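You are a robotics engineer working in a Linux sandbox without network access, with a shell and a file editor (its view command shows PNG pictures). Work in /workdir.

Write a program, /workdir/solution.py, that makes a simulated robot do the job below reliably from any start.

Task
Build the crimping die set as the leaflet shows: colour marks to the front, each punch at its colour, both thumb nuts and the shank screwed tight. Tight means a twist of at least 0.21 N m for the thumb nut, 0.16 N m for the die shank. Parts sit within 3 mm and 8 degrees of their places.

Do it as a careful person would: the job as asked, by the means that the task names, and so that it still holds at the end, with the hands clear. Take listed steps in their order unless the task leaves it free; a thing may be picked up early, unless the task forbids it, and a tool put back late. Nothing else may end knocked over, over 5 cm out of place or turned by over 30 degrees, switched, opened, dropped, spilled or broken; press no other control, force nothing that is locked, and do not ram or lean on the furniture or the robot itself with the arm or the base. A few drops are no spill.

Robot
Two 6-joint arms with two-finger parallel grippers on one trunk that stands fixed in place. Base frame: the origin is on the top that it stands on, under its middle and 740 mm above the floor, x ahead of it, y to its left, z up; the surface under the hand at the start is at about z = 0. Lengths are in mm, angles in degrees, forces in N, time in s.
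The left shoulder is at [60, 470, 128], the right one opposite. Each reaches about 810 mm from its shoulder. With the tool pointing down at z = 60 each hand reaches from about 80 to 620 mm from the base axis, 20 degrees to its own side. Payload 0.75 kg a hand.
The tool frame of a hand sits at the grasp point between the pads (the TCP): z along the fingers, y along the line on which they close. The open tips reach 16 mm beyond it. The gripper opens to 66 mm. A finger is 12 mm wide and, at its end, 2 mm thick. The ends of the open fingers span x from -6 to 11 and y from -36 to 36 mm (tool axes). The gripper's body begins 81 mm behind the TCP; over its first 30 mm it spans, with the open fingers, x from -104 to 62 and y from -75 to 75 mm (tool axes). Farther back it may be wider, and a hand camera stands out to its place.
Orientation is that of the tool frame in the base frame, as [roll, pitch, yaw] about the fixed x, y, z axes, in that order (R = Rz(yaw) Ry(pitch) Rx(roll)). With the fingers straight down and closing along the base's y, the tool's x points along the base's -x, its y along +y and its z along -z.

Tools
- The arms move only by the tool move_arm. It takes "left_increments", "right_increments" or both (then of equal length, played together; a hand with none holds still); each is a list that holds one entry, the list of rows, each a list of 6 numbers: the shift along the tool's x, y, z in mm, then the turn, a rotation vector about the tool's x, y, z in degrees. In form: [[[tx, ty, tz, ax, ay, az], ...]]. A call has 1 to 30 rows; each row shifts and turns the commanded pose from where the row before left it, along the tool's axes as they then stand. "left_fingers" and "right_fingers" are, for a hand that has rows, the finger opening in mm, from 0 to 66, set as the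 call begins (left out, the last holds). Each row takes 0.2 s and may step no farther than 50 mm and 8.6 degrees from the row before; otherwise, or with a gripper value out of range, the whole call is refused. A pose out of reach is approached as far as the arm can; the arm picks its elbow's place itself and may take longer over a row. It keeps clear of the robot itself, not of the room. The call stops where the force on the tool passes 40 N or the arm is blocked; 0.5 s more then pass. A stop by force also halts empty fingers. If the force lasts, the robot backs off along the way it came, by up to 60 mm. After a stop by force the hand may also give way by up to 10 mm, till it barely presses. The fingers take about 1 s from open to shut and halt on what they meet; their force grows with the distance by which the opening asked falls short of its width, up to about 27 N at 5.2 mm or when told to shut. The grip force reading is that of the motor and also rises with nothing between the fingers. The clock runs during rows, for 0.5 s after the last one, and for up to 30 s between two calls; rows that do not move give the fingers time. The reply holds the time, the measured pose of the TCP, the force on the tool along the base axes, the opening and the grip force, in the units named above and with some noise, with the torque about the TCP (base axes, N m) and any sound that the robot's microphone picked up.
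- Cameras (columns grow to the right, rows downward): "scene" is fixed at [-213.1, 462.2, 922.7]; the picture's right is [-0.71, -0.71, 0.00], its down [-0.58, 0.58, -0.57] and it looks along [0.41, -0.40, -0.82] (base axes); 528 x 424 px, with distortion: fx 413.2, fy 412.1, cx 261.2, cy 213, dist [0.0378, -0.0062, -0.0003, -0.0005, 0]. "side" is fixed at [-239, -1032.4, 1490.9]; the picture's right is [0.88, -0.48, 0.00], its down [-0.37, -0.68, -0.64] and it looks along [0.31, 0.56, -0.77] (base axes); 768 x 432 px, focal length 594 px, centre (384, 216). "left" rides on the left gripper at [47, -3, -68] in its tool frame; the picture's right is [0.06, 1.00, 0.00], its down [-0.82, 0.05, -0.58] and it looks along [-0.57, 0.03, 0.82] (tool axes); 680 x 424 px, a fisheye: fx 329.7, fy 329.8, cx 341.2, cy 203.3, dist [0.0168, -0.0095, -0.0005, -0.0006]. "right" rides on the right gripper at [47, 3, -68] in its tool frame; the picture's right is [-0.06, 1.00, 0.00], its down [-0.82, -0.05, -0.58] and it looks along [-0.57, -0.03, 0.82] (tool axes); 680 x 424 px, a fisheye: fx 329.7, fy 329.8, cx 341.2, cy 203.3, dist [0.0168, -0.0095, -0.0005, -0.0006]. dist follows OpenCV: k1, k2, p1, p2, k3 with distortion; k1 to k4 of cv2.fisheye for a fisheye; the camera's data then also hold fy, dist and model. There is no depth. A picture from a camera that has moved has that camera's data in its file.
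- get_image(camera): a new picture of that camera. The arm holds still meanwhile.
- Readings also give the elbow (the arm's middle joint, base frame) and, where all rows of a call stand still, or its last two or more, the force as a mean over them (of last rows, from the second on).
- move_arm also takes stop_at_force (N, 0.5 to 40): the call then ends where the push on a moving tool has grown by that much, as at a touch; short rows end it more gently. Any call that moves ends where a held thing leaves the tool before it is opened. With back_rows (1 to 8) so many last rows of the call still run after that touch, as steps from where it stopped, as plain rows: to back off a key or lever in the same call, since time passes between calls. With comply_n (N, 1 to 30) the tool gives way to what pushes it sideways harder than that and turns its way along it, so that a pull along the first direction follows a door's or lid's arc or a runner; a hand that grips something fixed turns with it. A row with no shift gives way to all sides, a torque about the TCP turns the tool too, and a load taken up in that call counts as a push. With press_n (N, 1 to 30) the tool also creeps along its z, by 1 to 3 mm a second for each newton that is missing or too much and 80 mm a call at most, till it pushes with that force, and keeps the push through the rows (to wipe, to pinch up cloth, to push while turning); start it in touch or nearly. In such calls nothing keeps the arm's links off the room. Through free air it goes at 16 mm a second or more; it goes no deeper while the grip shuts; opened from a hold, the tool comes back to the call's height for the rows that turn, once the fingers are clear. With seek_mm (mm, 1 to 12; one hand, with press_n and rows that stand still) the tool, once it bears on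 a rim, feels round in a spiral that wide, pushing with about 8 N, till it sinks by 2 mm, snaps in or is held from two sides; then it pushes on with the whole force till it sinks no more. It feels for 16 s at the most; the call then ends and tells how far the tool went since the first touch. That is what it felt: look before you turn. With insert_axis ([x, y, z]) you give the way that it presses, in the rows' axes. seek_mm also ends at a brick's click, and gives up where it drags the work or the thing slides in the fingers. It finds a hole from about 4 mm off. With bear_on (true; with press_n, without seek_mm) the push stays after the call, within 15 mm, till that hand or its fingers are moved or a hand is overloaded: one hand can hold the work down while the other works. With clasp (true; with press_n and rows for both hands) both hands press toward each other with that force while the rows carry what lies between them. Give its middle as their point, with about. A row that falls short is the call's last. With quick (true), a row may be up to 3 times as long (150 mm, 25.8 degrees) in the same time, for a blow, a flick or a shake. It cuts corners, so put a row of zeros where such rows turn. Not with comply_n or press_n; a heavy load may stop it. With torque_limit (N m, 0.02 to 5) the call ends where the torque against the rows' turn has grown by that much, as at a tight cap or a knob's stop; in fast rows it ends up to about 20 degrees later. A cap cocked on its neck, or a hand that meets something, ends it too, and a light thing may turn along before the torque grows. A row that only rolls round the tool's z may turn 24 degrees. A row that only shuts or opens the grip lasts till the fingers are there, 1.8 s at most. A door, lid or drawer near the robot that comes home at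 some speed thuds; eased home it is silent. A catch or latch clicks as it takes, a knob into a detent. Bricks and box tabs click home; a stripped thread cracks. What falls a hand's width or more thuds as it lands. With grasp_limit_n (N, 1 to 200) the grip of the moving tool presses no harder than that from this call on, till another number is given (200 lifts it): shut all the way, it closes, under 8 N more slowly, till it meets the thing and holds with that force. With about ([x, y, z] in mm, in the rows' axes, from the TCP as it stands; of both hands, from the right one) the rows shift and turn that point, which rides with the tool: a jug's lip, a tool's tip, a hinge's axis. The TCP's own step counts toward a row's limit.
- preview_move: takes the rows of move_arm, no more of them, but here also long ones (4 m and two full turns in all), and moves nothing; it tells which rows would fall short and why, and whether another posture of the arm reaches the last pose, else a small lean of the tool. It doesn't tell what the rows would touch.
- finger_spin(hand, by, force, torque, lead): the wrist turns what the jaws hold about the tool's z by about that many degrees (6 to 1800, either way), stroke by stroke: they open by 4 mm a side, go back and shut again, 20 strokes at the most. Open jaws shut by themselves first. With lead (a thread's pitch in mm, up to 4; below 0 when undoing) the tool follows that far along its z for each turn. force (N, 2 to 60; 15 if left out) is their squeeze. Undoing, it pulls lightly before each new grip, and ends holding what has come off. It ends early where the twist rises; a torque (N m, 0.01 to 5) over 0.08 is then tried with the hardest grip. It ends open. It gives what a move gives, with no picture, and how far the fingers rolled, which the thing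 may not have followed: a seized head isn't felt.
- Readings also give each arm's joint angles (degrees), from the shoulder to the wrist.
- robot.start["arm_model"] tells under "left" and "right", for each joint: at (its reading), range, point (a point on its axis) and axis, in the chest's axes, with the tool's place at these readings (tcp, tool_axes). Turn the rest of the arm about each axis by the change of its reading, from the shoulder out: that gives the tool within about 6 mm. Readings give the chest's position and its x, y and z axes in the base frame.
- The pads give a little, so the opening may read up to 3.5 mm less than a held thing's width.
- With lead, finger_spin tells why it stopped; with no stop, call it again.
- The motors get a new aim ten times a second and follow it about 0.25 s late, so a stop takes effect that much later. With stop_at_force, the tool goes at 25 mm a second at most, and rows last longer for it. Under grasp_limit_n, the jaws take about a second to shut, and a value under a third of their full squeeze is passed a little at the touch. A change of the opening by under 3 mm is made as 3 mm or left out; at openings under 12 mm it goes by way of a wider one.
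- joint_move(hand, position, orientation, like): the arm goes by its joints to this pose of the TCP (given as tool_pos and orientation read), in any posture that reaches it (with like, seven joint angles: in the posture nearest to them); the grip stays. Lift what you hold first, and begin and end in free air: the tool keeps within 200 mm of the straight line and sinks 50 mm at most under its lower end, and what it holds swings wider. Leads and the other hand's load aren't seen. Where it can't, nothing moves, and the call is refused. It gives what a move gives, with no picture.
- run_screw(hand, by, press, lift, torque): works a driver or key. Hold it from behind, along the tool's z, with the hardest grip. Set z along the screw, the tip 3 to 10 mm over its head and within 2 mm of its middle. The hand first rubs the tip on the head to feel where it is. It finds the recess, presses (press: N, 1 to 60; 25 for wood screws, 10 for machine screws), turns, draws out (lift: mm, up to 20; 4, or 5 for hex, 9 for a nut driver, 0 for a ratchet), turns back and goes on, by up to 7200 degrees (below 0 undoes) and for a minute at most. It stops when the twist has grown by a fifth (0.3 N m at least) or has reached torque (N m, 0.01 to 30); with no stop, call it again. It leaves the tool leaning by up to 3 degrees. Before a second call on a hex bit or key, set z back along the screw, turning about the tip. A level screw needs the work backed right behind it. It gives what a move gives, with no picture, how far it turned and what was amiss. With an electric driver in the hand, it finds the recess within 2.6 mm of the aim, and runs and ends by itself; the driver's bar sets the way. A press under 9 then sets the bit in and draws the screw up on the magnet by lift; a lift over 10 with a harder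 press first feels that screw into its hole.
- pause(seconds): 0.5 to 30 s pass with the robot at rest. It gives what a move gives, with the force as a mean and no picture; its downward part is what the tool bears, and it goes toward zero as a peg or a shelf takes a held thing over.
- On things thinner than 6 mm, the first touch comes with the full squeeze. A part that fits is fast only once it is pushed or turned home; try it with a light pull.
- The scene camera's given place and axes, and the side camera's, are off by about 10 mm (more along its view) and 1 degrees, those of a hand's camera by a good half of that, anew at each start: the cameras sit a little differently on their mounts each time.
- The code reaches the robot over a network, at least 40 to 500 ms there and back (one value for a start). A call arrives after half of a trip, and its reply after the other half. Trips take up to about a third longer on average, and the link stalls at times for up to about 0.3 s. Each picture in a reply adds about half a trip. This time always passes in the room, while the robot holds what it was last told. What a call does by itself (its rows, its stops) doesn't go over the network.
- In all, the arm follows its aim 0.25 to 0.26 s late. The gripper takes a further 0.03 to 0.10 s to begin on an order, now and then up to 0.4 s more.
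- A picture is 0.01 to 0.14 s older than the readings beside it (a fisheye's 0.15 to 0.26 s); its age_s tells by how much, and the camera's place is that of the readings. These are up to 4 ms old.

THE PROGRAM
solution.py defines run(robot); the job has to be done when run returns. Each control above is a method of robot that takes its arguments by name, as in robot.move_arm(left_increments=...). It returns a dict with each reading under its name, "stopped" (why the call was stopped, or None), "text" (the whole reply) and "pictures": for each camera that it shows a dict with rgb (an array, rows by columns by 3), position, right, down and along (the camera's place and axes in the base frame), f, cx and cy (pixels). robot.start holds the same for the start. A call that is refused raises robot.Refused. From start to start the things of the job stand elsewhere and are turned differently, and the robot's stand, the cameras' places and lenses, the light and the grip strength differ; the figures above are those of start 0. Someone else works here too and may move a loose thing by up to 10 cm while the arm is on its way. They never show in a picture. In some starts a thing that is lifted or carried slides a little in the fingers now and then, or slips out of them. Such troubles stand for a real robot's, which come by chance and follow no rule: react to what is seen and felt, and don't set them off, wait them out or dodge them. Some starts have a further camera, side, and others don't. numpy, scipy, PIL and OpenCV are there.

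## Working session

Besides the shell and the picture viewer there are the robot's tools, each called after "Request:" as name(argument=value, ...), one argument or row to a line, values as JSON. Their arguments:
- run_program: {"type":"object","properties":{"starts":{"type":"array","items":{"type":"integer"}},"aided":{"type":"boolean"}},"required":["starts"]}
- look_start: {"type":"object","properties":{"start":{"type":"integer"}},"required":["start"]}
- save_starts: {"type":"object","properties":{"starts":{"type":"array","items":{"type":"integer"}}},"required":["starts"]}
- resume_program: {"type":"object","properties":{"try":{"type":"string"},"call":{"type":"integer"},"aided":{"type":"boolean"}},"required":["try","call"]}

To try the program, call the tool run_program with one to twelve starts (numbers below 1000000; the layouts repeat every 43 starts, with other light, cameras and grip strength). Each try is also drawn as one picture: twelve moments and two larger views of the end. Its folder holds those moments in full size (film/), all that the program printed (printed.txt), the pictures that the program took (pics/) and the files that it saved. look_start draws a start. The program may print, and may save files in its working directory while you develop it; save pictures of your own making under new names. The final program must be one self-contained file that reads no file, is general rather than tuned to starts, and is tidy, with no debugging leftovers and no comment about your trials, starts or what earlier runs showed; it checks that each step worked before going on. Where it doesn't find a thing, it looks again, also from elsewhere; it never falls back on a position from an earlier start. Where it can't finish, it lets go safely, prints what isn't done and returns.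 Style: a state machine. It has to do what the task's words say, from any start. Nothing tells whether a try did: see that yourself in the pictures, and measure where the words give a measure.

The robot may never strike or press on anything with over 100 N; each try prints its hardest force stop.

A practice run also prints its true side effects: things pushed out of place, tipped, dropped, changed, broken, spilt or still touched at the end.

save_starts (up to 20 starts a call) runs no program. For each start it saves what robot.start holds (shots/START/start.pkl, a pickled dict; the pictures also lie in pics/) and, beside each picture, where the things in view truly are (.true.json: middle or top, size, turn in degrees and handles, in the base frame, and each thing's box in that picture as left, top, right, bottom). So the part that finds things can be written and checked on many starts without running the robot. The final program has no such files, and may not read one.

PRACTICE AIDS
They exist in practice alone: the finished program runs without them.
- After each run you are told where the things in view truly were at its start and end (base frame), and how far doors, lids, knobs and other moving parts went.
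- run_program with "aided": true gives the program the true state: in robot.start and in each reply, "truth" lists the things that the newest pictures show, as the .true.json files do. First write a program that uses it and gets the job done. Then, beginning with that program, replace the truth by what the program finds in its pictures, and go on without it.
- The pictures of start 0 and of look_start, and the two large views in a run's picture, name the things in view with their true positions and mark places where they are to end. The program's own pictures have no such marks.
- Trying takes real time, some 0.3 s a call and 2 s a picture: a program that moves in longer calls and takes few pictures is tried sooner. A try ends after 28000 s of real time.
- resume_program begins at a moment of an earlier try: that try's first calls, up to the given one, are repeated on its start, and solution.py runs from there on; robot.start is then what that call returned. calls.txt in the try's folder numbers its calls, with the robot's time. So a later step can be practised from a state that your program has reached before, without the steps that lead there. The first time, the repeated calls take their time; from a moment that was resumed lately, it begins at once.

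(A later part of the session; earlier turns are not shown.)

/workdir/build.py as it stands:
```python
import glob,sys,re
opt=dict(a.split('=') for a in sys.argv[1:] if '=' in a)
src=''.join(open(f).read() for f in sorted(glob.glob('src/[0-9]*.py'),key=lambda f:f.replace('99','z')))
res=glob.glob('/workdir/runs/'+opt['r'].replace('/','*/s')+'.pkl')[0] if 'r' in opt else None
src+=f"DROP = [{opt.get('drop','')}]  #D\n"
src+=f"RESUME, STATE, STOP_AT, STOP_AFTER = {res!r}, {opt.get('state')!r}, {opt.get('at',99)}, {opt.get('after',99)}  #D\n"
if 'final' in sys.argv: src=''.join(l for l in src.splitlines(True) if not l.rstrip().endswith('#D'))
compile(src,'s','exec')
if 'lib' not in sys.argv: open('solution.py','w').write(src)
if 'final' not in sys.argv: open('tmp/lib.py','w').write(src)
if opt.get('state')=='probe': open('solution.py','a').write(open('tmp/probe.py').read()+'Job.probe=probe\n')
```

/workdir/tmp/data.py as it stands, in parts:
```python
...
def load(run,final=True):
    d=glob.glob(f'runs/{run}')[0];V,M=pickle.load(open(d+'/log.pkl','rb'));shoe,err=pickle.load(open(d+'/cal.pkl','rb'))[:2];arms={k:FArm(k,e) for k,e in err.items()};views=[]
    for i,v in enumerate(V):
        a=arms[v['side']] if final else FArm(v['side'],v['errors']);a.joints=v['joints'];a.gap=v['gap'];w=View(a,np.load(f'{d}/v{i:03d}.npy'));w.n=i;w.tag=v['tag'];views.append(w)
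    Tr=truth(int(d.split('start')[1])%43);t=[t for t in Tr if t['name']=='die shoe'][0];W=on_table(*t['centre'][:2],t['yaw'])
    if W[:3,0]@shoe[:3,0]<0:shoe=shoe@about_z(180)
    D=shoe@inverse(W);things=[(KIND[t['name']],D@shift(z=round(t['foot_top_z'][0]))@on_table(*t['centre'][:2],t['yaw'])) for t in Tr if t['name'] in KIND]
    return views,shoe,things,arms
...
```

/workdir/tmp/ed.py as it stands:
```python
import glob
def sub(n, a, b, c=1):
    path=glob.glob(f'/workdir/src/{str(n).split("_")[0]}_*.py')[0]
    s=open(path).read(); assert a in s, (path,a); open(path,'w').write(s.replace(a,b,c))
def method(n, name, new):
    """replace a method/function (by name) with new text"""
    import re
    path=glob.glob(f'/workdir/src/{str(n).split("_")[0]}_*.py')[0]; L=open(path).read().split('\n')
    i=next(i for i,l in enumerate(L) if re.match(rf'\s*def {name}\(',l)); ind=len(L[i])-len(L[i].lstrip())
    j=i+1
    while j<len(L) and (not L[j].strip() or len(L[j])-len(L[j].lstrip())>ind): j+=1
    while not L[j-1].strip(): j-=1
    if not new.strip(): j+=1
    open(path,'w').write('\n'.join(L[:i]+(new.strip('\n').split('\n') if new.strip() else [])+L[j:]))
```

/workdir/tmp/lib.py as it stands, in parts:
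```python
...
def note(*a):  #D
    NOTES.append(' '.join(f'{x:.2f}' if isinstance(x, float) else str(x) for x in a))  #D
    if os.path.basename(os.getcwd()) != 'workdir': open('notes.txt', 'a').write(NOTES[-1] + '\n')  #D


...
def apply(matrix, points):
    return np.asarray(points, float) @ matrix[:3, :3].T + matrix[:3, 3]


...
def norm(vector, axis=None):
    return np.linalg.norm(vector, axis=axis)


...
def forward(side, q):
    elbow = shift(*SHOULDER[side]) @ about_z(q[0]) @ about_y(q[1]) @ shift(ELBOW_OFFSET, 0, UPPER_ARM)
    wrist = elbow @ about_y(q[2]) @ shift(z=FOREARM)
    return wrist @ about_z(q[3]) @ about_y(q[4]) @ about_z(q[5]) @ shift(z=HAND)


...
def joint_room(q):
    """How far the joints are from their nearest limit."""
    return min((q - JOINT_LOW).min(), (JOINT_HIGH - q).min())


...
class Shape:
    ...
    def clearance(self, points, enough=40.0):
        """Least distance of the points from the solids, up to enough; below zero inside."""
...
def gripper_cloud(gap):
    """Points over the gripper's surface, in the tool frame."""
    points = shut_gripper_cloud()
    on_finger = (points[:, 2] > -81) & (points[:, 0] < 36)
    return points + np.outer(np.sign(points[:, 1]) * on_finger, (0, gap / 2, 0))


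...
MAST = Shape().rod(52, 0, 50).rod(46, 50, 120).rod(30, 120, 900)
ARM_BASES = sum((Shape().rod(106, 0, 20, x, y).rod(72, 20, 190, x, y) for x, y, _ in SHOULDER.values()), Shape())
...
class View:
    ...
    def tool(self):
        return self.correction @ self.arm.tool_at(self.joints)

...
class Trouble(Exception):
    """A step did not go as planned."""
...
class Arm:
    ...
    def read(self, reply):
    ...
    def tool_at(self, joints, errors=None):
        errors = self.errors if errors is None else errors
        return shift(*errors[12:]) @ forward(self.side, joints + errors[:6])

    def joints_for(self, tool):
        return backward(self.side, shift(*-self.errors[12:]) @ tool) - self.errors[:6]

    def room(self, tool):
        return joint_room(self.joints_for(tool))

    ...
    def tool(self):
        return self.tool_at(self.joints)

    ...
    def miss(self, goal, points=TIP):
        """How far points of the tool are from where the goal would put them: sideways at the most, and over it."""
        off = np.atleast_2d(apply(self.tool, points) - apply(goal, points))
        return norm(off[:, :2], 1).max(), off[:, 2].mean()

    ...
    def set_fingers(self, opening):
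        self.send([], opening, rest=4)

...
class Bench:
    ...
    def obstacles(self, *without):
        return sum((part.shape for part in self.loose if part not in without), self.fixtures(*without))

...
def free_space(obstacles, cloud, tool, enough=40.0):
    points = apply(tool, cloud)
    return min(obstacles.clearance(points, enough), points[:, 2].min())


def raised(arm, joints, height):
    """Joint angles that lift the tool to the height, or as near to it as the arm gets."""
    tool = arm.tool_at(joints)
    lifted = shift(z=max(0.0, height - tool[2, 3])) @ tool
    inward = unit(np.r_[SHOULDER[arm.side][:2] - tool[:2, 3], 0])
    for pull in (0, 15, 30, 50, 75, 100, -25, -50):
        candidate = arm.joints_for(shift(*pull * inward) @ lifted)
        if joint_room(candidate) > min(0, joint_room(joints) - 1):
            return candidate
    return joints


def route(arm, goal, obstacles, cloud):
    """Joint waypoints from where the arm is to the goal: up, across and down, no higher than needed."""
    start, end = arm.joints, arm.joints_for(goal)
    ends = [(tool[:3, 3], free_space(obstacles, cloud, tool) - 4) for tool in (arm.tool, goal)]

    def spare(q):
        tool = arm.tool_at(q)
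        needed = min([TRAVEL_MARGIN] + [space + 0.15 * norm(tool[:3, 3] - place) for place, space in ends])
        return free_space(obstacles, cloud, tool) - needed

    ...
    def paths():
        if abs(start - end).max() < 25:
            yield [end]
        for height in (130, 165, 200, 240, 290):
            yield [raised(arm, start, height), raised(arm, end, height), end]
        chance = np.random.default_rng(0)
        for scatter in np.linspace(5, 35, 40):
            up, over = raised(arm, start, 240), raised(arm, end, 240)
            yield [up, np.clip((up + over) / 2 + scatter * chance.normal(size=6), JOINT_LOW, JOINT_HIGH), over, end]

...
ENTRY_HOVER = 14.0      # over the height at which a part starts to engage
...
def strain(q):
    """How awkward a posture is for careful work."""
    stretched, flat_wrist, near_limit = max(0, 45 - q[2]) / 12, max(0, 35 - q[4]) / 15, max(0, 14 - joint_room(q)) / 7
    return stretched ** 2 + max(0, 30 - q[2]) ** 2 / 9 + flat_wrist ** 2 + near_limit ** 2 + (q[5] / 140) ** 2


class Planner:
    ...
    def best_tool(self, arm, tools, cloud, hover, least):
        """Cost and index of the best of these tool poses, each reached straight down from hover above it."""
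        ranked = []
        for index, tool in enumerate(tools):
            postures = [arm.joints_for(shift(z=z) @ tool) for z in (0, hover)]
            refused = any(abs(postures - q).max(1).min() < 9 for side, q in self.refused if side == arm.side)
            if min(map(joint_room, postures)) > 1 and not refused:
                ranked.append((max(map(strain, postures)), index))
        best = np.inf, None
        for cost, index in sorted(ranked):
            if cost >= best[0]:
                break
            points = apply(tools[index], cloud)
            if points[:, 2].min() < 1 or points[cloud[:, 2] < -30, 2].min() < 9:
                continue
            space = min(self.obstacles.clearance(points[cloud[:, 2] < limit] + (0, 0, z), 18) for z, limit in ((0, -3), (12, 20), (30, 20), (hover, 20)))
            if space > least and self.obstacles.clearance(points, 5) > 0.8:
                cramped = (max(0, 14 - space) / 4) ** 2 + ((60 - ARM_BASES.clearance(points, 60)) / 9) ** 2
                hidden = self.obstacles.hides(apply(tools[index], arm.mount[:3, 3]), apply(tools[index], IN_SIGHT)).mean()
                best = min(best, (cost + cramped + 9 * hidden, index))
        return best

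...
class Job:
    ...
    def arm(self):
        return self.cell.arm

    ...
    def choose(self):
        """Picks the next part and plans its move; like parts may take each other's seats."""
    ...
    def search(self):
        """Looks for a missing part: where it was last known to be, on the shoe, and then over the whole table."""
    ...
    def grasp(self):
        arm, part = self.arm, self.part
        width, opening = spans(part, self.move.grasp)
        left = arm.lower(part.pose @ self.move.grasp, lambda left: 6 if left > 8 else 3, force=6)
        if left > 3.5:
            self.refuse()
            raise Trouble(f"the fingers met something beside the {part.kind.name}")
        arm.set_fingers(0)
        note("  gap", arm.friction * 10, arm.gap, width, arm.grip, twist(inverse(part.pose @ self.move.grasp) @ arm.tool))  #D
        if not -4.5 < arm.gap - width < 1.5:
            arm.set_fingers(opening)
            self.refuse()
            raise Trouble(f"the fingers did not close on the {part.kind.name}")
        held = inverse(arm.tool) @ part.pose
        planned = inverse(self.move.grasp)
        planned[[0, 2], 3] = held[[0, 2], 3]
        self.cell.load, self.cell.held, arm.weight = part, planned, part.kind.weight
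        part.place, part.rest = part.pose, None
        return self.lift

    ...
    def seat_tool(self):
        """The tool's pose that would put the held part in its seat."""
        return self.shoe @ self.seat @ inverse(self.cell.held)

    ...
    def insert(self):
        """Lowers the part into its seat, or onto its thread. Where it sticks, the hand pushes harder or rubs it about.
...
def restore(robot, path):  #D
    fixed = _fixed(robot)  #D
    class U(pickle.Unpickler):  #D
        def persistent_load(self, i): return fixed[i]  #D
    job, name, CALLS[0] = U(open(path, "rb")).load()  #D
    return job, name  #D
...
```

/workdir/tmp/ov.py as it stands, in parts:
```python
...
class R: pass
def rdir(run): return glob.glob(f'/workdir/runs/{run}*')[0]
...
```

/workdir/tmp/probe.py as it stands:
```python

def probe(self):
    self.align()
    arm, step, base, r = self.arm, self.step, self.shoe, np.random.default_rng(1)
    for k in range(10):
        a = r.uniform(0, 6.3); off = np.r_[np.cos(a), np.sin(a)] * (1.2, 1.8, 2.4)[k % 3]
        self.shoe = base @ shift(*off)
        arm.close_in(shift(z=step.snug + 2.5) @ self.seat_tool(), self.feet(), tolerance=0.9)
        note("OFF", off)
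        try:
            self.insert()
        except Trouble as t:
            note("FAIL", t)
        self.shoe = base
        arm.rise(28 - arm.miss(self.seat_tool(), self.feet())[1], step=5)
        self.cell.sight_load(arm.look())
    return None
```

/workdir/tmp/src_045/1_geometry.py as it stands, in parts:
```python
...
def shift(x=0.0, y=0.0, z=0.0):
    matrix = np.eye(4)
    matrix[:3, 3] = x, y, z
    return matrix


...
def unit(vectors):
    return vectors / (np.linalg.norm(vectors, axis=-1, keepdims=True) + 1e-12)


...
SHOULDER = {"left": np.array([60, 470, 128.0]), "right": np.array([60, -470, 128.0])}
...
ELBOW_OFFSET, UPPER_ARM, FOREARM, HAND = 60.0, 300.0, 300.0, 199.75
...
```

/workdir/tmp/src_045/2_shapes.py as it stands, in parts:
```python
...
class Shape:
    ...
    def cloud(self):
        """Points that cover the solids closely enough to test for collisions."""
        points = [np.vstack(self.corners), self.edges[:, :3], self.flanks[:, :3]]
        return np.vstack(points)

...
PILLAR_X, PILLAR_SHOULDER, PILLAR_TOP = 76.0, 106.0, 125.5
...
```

```bash
cd /workdir && for s in 14 17 18 19; do echo "#### $s"; grep -B3 '^TROUBLE' runs/045_start$s/notes.txt | grep -v '^--\|^  load\|^  shoe' | cut -c1-230; done; echo "#### 16"; awk '/^plan guide bush/{n++} n>=2' runs/045_start16/notes.txt | grep -v '^found' | cut -c1-170 | head -24;  grep '^plan guide bush' runs/045_start16/notes.txt
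```

```text
#### 14
   close g0.4/4.4 g0.3/1.9 g1.2/-0.9 n0.4/9.0 g1.3/6.3 g0.6/4.4 g1.0/1.7 g0.2/0.1
== grasp t=1776 calls=1306
STOPPED right move_arm None ["right hand out of reach, approached as far as the arm can: row 1 (row 1: the arm would meet the robot's body; short by 3.0 mm and 0.0 degrees)"]
TROUBLE the right arm was stopped
== approach t=1789 calls=1319
  part 199 shank lying 0.53 0.74 34 [-1.1  0.1  0.4 -0.  -0.  -0. ]
STOPPED right move_arm None ["right hand out of reach, approached as far as the arm can: row 2 (row 2: the arm would meet the robot's body; short by 3.0 mm and 0.0 degrees)"]
TROUBLE the right arm was stopped
#### 17
== approach t=341 calls=182
  part 50 strip guide upright 0.90 0.92 98 [-0.4  0.2  1.1  0.6 -0.   0.3]
STOPPED left move_arm None ["left hand out of reach, approached as far as the arm can: row 1 (row 1: the arm would meet the robot's body; short by 10.0 mm and 0.0 degrees)"]
TROUBLE the left arm was stopped
== approach t=355 calls=188
  part 51 strip guide upright 0.91 0.89 91 [-0.3 -0.4  0.2 -0.7  0.2 -0.5]
STOPPED left move_arm None ["left hand out of reach, approached as far as the arm can: row 1 (row 1: the arm would meet the robot's body; short by 9.0 mm and 0.0 degrees)"]
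TROUBLE the left arm was stopped
plan strip guide upright [152.6 345.8] left 17.13 None [300.3   3.9  22. ] [-62.1  40.6  63.9   0.2  78.8  10.8]
== approach t=371 calls=195
STOPPED left move_arm None ["left hand out of reach, approached as far as the arm can: row 2 (row 2: the arm would meet the robot's body; short by 6.0 mm and 0.0 degrees)"]
TROUBLE the left arm was stopped on its way
plan strip guide upright [152.6 345.8] left 21.44 None [300.3   3.9  22. ] [-62.1  40.6  63.9   0.2  78.8  10.8]
== approach t=384 calls=199
STOPPED left move_arm None ["left hand out of reach, approached as far as the arm can: row 2 (row 2: the arm would meet the robot's body; short by 7.0 mm and 0.0 degrees)"]
TROUBLE the left arm was stopped on its way
  seated 179 thumb nut 0.68 40 [-0.3 -0.7 -1.3 -0.4 -0.7]
  regrip 5.16 9.06 0.00 [-0.3 -0.5  0.5]
TROUBLE the fingers did not close on the thumb nut
#### 18
== align t=1067 calls=757
STOPPED right move_arm stopped in row 4 (right hand): the held thing left the tool; the commanded pose is now the measured one []
TROUBLE the right arm was stopped on its way
plan shank upright [ 210.5 -351.9] right 0.04 None [167.3 -47.2 109. ] [75.5 16.  85.6  0.9 79.4 -1.6]
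== approach t=1772 calls=1126
  part 180 shank upright 0.00 0.00 80 [0. 0. 0. 0. 0. 0.]
TROUBLE the shank is not where it was
#### 19
  gap [2.9 7.  2.7 1.2 0.4 2.8] 29.00 30.53 28.80 [-0.1 -0.9  1.   0.4 -0.   0.2]
== lift t=498 calls=376
STOPPED left move_arm stopped in row 4 (left hand): the held thing left the tool; the commanded pose is now the measured one []
TROUBLE the left arm was stopped
  part 79 spring lying 0.90 0.41 68 [-3.7 -2.7 -0.4 -0.7  1.5 -0.4]
   close n1.4/4.2 g1.4/1.2
  part 80 spring lying 0.91 0.32 68 [ 0.2  0.4 -0.1 -0.  -0.   0.3]
TROUBLE the spring is no longer seen under the fingers
== lift t=725 calls=568
== align t=727 calls=571
TROUBLE no clear way for the left arm
== recover t=727 calls=571
== align t=731 calls=574
TROUBLE no clear way for the left arm
== recover t=732 calls=575
== align t=734 calls=576
TROUBLE no clear way for the left arm
plan shank upright [ 312.9 -436.9] right 0.00 None [174.1 -82.4 109. ] [74.7 11.2 94.  -5.5 74.7  4.5]
== approach t=1661 calls=1244
  part 185 shank upright 0.00 0.00 80 [0. 0. 0. 0. 0. 0.]
TROUBLE the shank is not where it was
#### 16
plan guide bush upright [24.2 91.8] right 8.44 None [ 134.8 -100.1   72. ] [79.  15.3 95.9 -0.3 78.6  0.1]
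== approach t=655 calls=466
  part 88 guide bush upright 0.77 0.87 98 [ 0.4  0.   1.1 -0.3  0.2  0. ]
   close n1.7/3.4 n1.0/0.8
  part 89 guide bush upright 0.79 0.81 96 [-0.5  0.1  0.6 -0.3  0.3  0. ]
   close g0.7/8.1 g1.4/7.8 g0.8/-5.3
== grasp t=674 calls=476
   lower g0.2/10.2:1 g1.0/7.2:0 g0.3/2.8:0 g0.9/-2.9:0
  gap [2.5 6.7 3.6 0.8 1.  1.9] 21.50 22.99 33.30 [ 0.2 -0.6  4.2 -0.1 -0.5  0.5]
== lift t=680 calls=481
  load 90 1.38 0.68 1.38 0.68 81 [ 0.4  0.2 -0.9 -0.3 -0.3 -0.1]
== align t=683 calls=484
TROUBLE no clear way for the right arm
== recover t=683 calls=484
== align t=686 calls=486
TROUBLE no clear way for the right arm
== recover t=687 calls=487
== align t=689 calls=488
TROUBLE no clear way for the right arm
== recover t=690 calls=489
== put_down t=691 calls=490
== set_down t=691 calls=490
TROUBLE no clear way for the right arm
== recover t=692 calls=491
plan guide bush upright [291.4 333.4] left 6.25 None [279.5 -53.9  72. ] [-65.6  38.7  56.4  -5.1  75.4   4.8]
plan guide bush upright [24.2 91.8] right 8.44 None [ 134.8 -100.1   72. ] [79.  15.3 95.9 -0.3 78.6  0.1]
```

```bash
cd /workdir && python build.py lib && cat tmp/ov.py | sed -n 1,30p; grep -n -A16 "^def gripper_cloud" src/2_shapes.py; grep -B14 'regrip 5.16' runs/045_start17/notes.txt | cut -c1-200; grep -B8 -m1 'no clear way' runs/045_start19/notes.txt | grep -v '  part\|close' | cut -c1-150;  grep '^plan' runs/045_start19/notes.txt | sed -n 8,16p | cut -c1-150
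```

```text
import sys,glob; sys.path.insert(0,'tmp')
from lib import *
import lib
lib.note=lambda *a:None
class R: pass
def rdir(run): return glob.glob(f'/workdir/runs/{run}*')[0]
def state(run,n):
    """job snapshot right after view n was taken, and the view"""
    d=rdir(run);V=pickle.load(open(d+'/log.pkl','rb'))[0];v=V[n]
    ss=sorted(int(f.split('/s')[-1][:-4]) for f in glob.glob(d+'/s[0-9]*.pkl'))
    for s in ss:
        job,name=lib.restore(R(),f'{d}/s{s}.pkl')
        if max(a.t for a in job.cell.arms)>v['t']+1e-3: break
        prev=job,name
    job=prev[0] if PREV[0] else job
    a=[a for a in job.cell.arms if a.side==v['side']][0];a.joints,a.gap=v['joints'],v['gap']
    w=View(a,np.load(f'{d}/v{n:03d}.npy'));w.n=n
    return job,w
PREV=[False]
def draw(view,items,half=70,sc=3,centre=None,label='',gain=1.0):
    """items: (shape,place,covers)"""
    sh,pl,_=items[0]
    c=view.pixels(apply(pl,np.vstack(sh.corners)).mean(0)) if centre is None else np.array(centre,float)
    M=np.float32([[-sc,0,sc*(c[0]+half)],[0,-sc,sc*(c[1]+half)]])
    im=cv2.warpAffine(np.clip(view.rgb[...,::-1]*gain,0,255).astype(np.uint8),M,(int(2*half*sc),)*2,flags=cv2.INTER_CUBIC)
    for (sh,pl,cov),col in zip(items,((0,255,0),(255,0,255),(255,255,0))):
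        p,_=view.visible(sh,pl,cov)
        for q in view.pixels(apply(pl,p)): cv2.circle(im,tuple(np.round((M@np.r_[q,1])*8).astype(int).tolist()),9,col,-1,cv2.LINE_AA,3)
    cv2.putText(im,f'{view.n} {label}',(4,16),0,.5,(0,255,255),2);return im
def mont(ims,cols):
169:def gripper_cloud(gap):
170-    """Points over the gripper's surface, in the tool frame."""
171-    points = shut_gripper_cloud()
172-    on_finger = (points[:, 2] > -81) & (points[:, 0] < 36)
173-    return points + np.outer(np.sign(points[:, 1]) * on_finger, (0, gap / 2, 0))
174-
175-
176-@cache
177-def shut_gripper_cloud():
178-    sections = np.array(FINGER_SECTIONS)[::-1]
179-    points = []
180-    for z, side in product(np.r_[16, 12, np.arange(6, -82, -7)], (1, -1)):
181-        x0, x1, y0, y1 = (np.interp(z, sections[:, 0], column) for column in sections.T[1:])
182-        xs, ys = np.linspace(x0, x1, 3 + int((x1 - x0) // 14)), np.linspace(y0, y1, 2 + int((y1 - y0) // 10))
183-        points += [(x, side * (y + 0.01), z) for x, y in product(xs, ys) if x in (x0, x1) or y in (y0, y1)]
184-    for box, spacing in zip(BODY_BOXES, (13, 9, 10, 30)):
185-        grid = np.array(list(product(*(np.linspace(a, b, 2 + (b - a) // spacing) for a, b in box))))
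  stroke True 113.02 0.09 29.60 [-3.8  4.6  3.4]
  shoe 177 0.63 259 [-0.2  0.4 -0.   0.1 -0.   0.1]
  seated 177 thumb nut 0.71 48 [-0.1 -0.4  0.8 -0.5 -0.8]
  regrip 0.88 0.52 30.30 [-1.4  3.7  2.6]
  stroke True 112.57 0.18 30.30 [-0.8  1.8  6.3]
  shoe 178 0.66 284 [-0.2 -0.1 -0.1  0.   0.1 -0. ]
  seated 178 thumb nut 0.74 39 [-0.1 -0.3 -0.1 -0.   0.8]
  regrip 1.08 -1.20 30.00 [-0.8  2.5  0.5]
STOPPED left move_arm stopped in row 3 (left hand): the torque grew by the amount asked; the commanded pose is now the measured one []
  stroke False -103.39 -0.32 29.60 [-0.3 -0.1  0.8]
STOPPED left move_arm None ["left hand out of reach, approached as far as the arm can: row 1 (row 1: the arm can't take that pose from this posture; short by 0.0 mm and 3.0 degrees)"]
== tighten t=1883 calls=1112
  shoe 179 0.69 302 [-0.4 -0.8  0.8 -0.4  0.3 -0.1]
  seated 179 thumb nut 0.68 40 [-0.3 -0.7 -1.3 -0.4 -0.7]
  regrip 5.16 9.06 0.00 [-0.3 -0.5  0.5]
== grasp t=718 calls=562
   lower g0.5/15.7:2 g0.6/10.9:2 g1.1/4.5:2 g0.6/1.5:2 g0.3/-0.7:2
  gap [3.6 5.5 5.1 1.7 0.7 3.9] 21.40 23.16 28.70 [ 0.5  0.3  1.   0.3 -0.8  0.2]
== lift t=725 calls=568
  load 104 1.55 0.90 1.55 0.90 78 [-1.1  0.  -0.  -0.2  0.7  0.1]
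== align t=727 calls=571
TROUBLE no clear way for the left arm
plan spring lying [337.1 447.9] left 13.37 upright [172.  66.  50.] [-52.3  14.1 125.  -81.4  44.3 124.9]
plan spring lying [341.3 446. ] left 13.37 upright [172.  66.  50.] [-52.4  14.1 124.9 -81.5  44.2 124.9]
plan spring upright [172.  66.] right 2.95 None [244.7 -52.5  22. ] [66.8 25.4 87.1 -5.5 67.4 41.2]
plan guide bush upright [297.7 239.2] left 6.21 None [244.7 -52.3  72. ] [-70.   35.7  61.6  -3.8  68.4  -6. ]
plan guide bush upright [ 84.9 170.2] left 8.11 None [ 106.2 -114.3   72. ] [-86.9  37.3  59.9   2.5  61.8 -24.8]
plan guide bush upright [150.  22.] right 4.73 None [ 106.2 -114.3   72. ] [ 83.7   6.5 108.7  -5.5  64.7  -1.7]
plan punch plate upright [394.6 178.7] left 11.00 None [174.5 -84.5  77. ] [-71.2  45.9  44.6 -22.5  83.4  83.2]
plan red punch upright [ 181.2 -313.7] right 0.01 None [197.1 -74.   55. ] [71.9 16.3 93.2 -5.5 70.5  1.6]
plan yellow punch upright [ 189.6 -227.2] right 0.13 None [173.7 -84.   55. ] [74.3 13.1 97.8 -5.5 69.  48.8]
```

```bash
cd /workdir && cat > tmp/t34.py <<'E'
import sys,time; sys.path.insert(0,'tmp')
from ov import *
np.set_printoptions(precision=0,suppress=True,linewidth=200)
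for run,s in (('045_start16',484),('045_start19',571)):
    job,name=lib.restore(R(),f'{rdir(run)}/s{s}.pkl');cell,arm=job.cell,job.arm
    job.shoe=job.bench.shoe;step=job.step
    heights = np.linspace(max(PILLAR_TOP + 8 - step.seat[2, 3], step.entry + 32), step.entry + ENTRY_HOVER, 6)
    h=next((z for z in heights if arm.room(shift(z=z) @ job.seat_tool()) > 1), heights[-1]);goal=shift(z=h)@job.seat_tool()
    ob,cl=job.bench.obstacles(),cell.cloud();a,b=arm.joints,arm.joints_for(goal)
    print(run,a,b,arm.tool[:3,3],goal[:3,3],free_space(ob,cl,arm.tool),free_space(ob,cl,goal))
    for q in np.linspace(raised(arm,a,165),raised(arm,b,165),6):
        t=arm.tool_at(q);w=t[:3,3]-HAND*t[:3,2];sh=SHOULDER[arm.side][:2];d=unit(np.r_[w[:2]-sh,0])[:2]
        print('  ',t[:3,3],'free',round(free_space(ob,cl,t)),'wrist',w,'forearm to mast',round(abs(np.cross(d,-sh))))
    t0=time.time()
    try: p=route(arm,goal,ob,cl);print([arm.tool_at(q)[:3,3] for q in p])
    except Trouble as e: print(e)
    print(time.time()-t0)
E
python tmp/t34.py 2>&1 | grep -v Deprec; grep -n "^BODY_BOXES" -A2 src/2_shapes.py; grep -n "^UPPER_ARM\|^ELBOW\|HAND" src/1_geometry.py | head -2; for r in 045_start14 045_start17 040_start7; do grep -B6 "meet the robot" runs/$r/notes.txt | grep '^plan' | cut -c1-60; done
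```

```text
  print('  ',t[:3,3],'free',round(free_space(ob,cl,t)),'wrist',w,'forearm to mast',round(abs(np.cross(d,-sh))))
045_start16 [91. 53. 34.  8. 97. 60.] [79. 12. 85. -1. 93.  0.] [29. 92. 76.] [136. -95. 177.] 12.841926042415047 32.599999999999994
   [ 30.  62. 165.] free -3 wrist [ 59.  77. 362.] forearm to mast 59
   [ 56.  41. 173.] free -13 wrist [ 80.  59. 370.] forearm to mast 78
   [ 80.  14. 178.] free 10 wrist [100.  35. 376.] forearm to mast 97
   [102. -18. 181.] free 6 wrist [117.   8. 378.] forearm to mast 115
   [121. -54. 180.] free 26 wrist [131. -24. 378.] forearm to mast 133
   [136. -95. 177.] free 33 wrist [143. -60. 373.] forearm to mast 152
no clear way for the right arm
0.10162210464477539
045_start19 [-73.  -8. 133. -27.  44.  74.] [-87.  36.  46.   2.  76. -23.] [ 88. 172.  71.] [ 105. -112.  182.] 40.0 15.260542713998774
   [ 88. 172. 165.] free 40 wrist [133. 217. 354.] forearm to mast 188
   [103. 110. 185.] free 40 wrist [135. 154. 377.] forearm to mast 167
   [113.  47. 196.] free 39 wrist [131.  93. 390.] forearm to mast 145
   [116. -12. 199.] free 11 wrist [119.  36. 392.] forearm to mast 123
   [113. -66. 194.] free 11 wrist [102. -13. 386.] forearm to mast 101
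   [ 105. -112.  182.] free 15 wrist [ 80. -54. 372.] forearm to mast 78
no clear way for the left arm
0.6921873092651367
141:BODY_BOXES = (                       # rail, hand camera, front bracket, motor
142-    ((-22, 22), (-75, 75), (-111, -81)), ((38, 62), (-12, 12), (-82, -58)),
143-    ((-104, -40), (-23, 23), (-125, -81)), ((-35, 35), (-40, 40), (-215, -111)))
124:ELBOW_OFFSET, UPPER_ARM, FOREARM, HAND = 60.0, 300.0, 300.0, 199.75
130:    return wrist @ about_z(q[3]) @ about_y(q[4]) @ about_z(q[5]) @ shift(z=HAND)
plan shank lying [ 286.1 -499.9] right 17.78 upright [ 326. 
plan strip guide upright [152.7 346.6] left 15.27 None [300.
plan strip guide upright [152.3 346.3] left 17.03 None [300.
plan strip guide upright [152.6 345.8] left 17.13 None [300.
plan strip guide upright [152.6 345.8] left 21.44 None [300.
plan shank lying [ 237. -483.] right 20.67 upright [128. -88
plan shank lying [ 237. -483.] right 22.45 upright [128. -88
```

```bash
cd /workdir && cat > tmp/t35.py <<'E'
import sys,time,re; sys.path.insert(0,'tmp')
from ov import *
np.set_printoptions(precision=0,suppress=True,linewidth=200)
for run in ('045_start14','045_start17','040_start7'):
    t=open(rdir(run)+'/notes.txt').read()
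    for m in re.finditer(r"short by ([\d.]+) mm[^\n]*\nTROUBLE[^\n]*\n== recover t=\d+ calls=(\d+)",t):
        job,name=lib.restore(R(),f'{rdir(run)}/s{m.group(2)}.pkl');arm=job.arm
        pts=apply(forward(arm.side,arm.joints),gripper_cloud(arm.gap));r=norm(pts[:,:2]-SHOULDER[arm.side][:2],1);i=r.argmin()
        w=forward(arm.side,arm.joints);w=w[:3,3]-HAND*w[:3,2]
        print(run,m.group(1),arm.joints,'c',round(ARM_BASES.clearance(pts,200)),'nearest r,z',round(r[i]),round(pts[i,2]),gripper_cloud(arm.gap)[i],'wrist r,z',round(norm(w[:2]-SHOULDER[arm.side][:2])),round(w[2]))
E
python tmp/t35.py; python - <<'E'
import sys; sys.path.insert(0,'/workdir/tmp')
from lib import *
import numpy as np
D=np.load('/workdir/tmp/D.npy');c=[]
for d in D[D[:,2]>118][::3]:
    s='left' if d[13] else 'right';pts=apply(forward(s,d[:6]),gripper_cloud(30));c.append((round(ARM_BASES.clearance(pts,200)),int(d[12])))
c.sort();seen={}
for a,b in c: seen.setdefault(b,a)
print(seen)
E
```

```text
045_start14 3.0 [-42. -11. 156.  52.  46.  52.] c 34 nearest r,z 106 102 [ -22.  -75. -111.] wrist r,z 173 188
045_start14 3.0 [ -56.   -8.  157.   61.   64. -147.] c 30 nearest r,z 100 104 [  22.   75. -111.] wrist r,z 174 177
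045_start17 10.0 [-62. -24. 146.   8.  69.  43.] c 26 nearest r,z 97 159 [ 22. -75. -81.] wrist r,z 186 266
045_start17 9.0 [ -61.  -26.  147.    8.   70. -135.] c 20 nearest r,z 91 164 [-22.  75. -81.] wrist r,z 181 271
045_start17 6.0 [-53. -31. 148.   0.  67.  57.] c 12 nearest r,z 84 167 [ 22. -75. -81.] wrist r,z 164 281
045_start17 7.0 [ -51.  -32.  148.    0.   68. -121.] c 9 nearest r,z 80 170 [-22.  75. -81.] wrist r,z 162 283
040_start7 4.0 [ 38. -15. 150. -34.  67. -47.] c 27 nearest r,z 99 134 [ 11.  75. -81.] wrist r,z 192 222
040_start7 9.0 [ 48.  -6. 148. -41.  79. 147.] c 28 nearest r,z 100 145 [-22. -75. -81.] wrist r,z 214 196
{0: 16, 12: 24, 13: 24, 7: 26, 15: 27, 2: 28, 1: 35, 5: 41, 4: 49, 10: 49, 3: 55, 8: 55, 6: 56, 11: 65, 14: 76}
```

```bash
cd /workdir/tmp && cat > e.py <<'E'
from ed import *
sub(6,'''def raised(arm, joints, height):
    """Joint angles that lift the tool to the height, or as near to it as the arm gets."""
    tool = arm.tool_at(joints)
    lifted = shift(z=max(0.0, height - tool[2, 3])) @ tool''','''def raised(arm, joints, height, ahead=0):
    """Joint angles that lift the tool to the height and so far ahead, or as near to that as the arm gets."""
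    tool = arm.tool_at(joints)
    lifted = shift(ahead, 0, max(0.0, height - tool[2, 3])) @ tool''')
sub(6,"up, across and down, no higher than needed.","up, across and down, ahead around the mast if need be.")
sub(6,'''        chance = np.random.default_rng(0)
''','''        for ahead, height in product((45, 100, 170), (130, 165, 200, 240)):
            leads = [[[], [raised(arm, q, height)], [raised(arm, q, 0, ahead)]] for q in (start, end)]
            for first, last in product(*leads):
                yield first + [raised(arm, start, height, ahead), raised(arm, end, height, ahead)] + last + [end]
        chance = np.random.default_rng(0)
''')
sub(7,'''    stretched, flat_wrist, near_limit = max(0, 45 - q[2]) / 12, max(0, 35 - q[4]) / 15, max(0, 14 - joint_room(q)) / 7
    return stretched ** 2 + max(0, 30 - q[2]) ** 2 / 9 + flat_wrist ** 2 + near_limit ** 2 + (q[5] / 140) ** 2
''','''    stretched, straight, flat_wrist = (45 - q[2]) / 12, (30 - q[2]) / 3, (35 - q[4]) / 15
    near_limit, past_mast = (14 - joint_room(q)) / 7, (abs(q[0]) - 84) / 2 * (q[2] < 105)
    return np.square(np.maximum([stretched, straight, flat_wrist, near_limit, past_mast, abs(q[5]) / 140], 0)).sum()
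''')
sub(7,'''                cramped = (max(0, 14 - space) / 4) ** 2 + ((60 - ARM_BASES.clearance(points, 60)) / 9) ** 2
''','''                base, mast = ARM_BASES.clearance(points, 60), MAST.clearance(points, 40)
                cramped = (max(0, 14 - space) / 4) ** 2 + ((60 - base) / 9) ** 2 + 25 * (base < 37) + ((40 - mast) / 10) ** 2
''')
sub(9,'''        arm.set_fingers(0)
        note("  regrip", *arm.miss(goal, (0, 0, 8)), arm.gap, arm.force)  #D
''','''        if max(np.abs(arm.miss(goal, (0, 0, 8)))) > 4:
            raise Trouble(f"the fingers do not get around the {kind.name}")
        arm.set_fingers(0)
        note("  regrip", *arm.miss(goal, (0, 0, 8)), arm.gap, arm.force)  #D
''')
E
python e.py && cd .. && python build.py lib && sed -i '/for q in np.linspace(raised/,+2d' tmp/t34.py && python tmp/t34.py; grep -h '  regrip' runs/04[025]*/notes.txt | awk '{a=$2>0?$2:-$2; b=$3>0?$3:-$3; if (a>2.5||b>2.5) print}' | head; cat > tmp/t36.py <<'E'
import sys,time,re; sys.path.insert(0,'tmp')
from ov import *
lib.note=lambda *a:print(*[np.round(x,0) if isinstance(x,np.ndarray) else x for x in a])
for run,pat in (('045_start16','plan guide bush upright \[24'),('045_start17','plan strip guide upright \[152'),('045_start19','plan guide bush upright \[ 84'),('045_start14','plan shank lying'),('042_start11','plan anvil'),('040_start7','plan shank lying')):
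    t=open(rdir(run)+'/notes.txt').read()
    m=re.search(r"== choose t=\d+ calls=(\d+)\n"+pat+"[^\n]*\n== approach t=\d+ calls=(\d+)",t)
    job,name=lib.restore(R(),f'{rdir(run)}/s{m.group(2)}.pkl');t0=time.time();job.choose();print('   ',run,round(time.time()-t0))
E
python tmp/t36.py 2>&1 | grep -v Syntax
```

```text
045_start16 [91. 53. 34.  8. 97. 60.] [79. 12. 85. -1. 93.  0.] [29. 92. 76.] [136. -95. 177.] 12.841926042415047 32.599999999999994
[array([ 75.,  77., 130.]), array([181., -95., 177.]), array([136., -95., 177.])]
0.0301511287689209
045_start19 [-73.  -8. 133. -27.  44.  74.] [-87.  36.  46.   2.  76. -23.] [ 88. 172.  71.] [ 105. -112.  182.] 40.0 15.260542713998774
[array([133., 172., 130.]), array([ 150., -112.,  182.]), array([ 105., -112.,  182.])]
0.08942461013793945
  regrip 3.05 0.26 29.40 [-1.8 -6.5 -0.4]
  regrip 1.09 -2.69 29.40 [1.7 4.4 5.3]
  regrip 0.30 3.79 25.20 [-3.2 -4.1  0.2]
  regrip 2.72 0.32 29.60 [ 2.   4.  -0.2]
  regrip 2.73 -0.45 30.10 [5.2 8.7 0.5]
  regrip 3.37 0.38 30.10 [0.3 3.  0.5]
  regrip 3.01 -0.32 30.20 [1.6 3.8 0.1]
  regrip 3.01 0.30 29.40 [-0.5  1.9  0.3]
  regrip 2.92 0.11 30.20 [3.1 5.5 3.1]
  regrip 4.24 -1.28 29.60 [ 3.9  7.  -0.4]
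  for run,pat in (('045_start16','plan guide bush upright \[24'),('045_start17','plan strip guide upright \[152'),('045_start19','plan guide bush upright \[ 84'),('045_start14','plan shank lying'),('042_start11','plan anvil'),('040_start7','plan shank lying')):
  for run,pat in (('045_start16','plan guide bush upright \[24'),('045_start17','plan strip guide upright \[152'),('045_start19','plan guide bush upright \[ 84'),('045_start14','plan shank lying'),('042_start11','plan anvil'),('040_start7','plan shank lying')):
  for run,pat in (('045_start16','plan guide bush upright \[24'),('045_start17','plan strip guide upright \[152'),('045_start19','plan guide bush upright \[ 84'),('045_start14','plan shank lying'),('042_start11','plan anvil'),('040_start7','plan shank lying')):
  m=re.search(r"== choose t=\d+ calls=(\d+)\n"+pat+"[^\n]*\n== approach t=\d+ calls=(\d+)",t)
plan guide bush upright [24. 92.] left 13.189829930530099 None [ 135. -100.   72.] [ -79.   41.   53.  -10.   79. -143.]
    045_start16 5
plan strip guide upright [153. 347.] left 27.76522272535506 None [300.   4.  22.] [-63.  51.  46.   2.  97.  10.]
    045_start17 2
plan guide bush upright [ 85. 170.] left 8.229525211332732 None [ 106. -114.   72.] [-82.  38.  58. -14.  63.  30.]
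    045_start19 0
plan shank lying [ 286. -501.] right 13.677946118776479 upright [ 326. -264.    0.] [  10.   22.  119.   53.   78. -145.]
    045_start14 1
plan anvil upright [324. 259.] left 15.54702838045 upright [128.  22.   0.] [-75.  25.  96. -16.  56. -98.]
    042_start11 1
plan shank lying [ 237. -483.] right 33.35825828136171 upright [ 150. -132.    0.] [103.  10. 140. -86.  53. 141.]
    040_start7 1
```

```bash
cd /workdir && python build.py after=14 && rm -rf tmp/src_046 && cp -r src tmp/src_046
```

```text
(no output)
```

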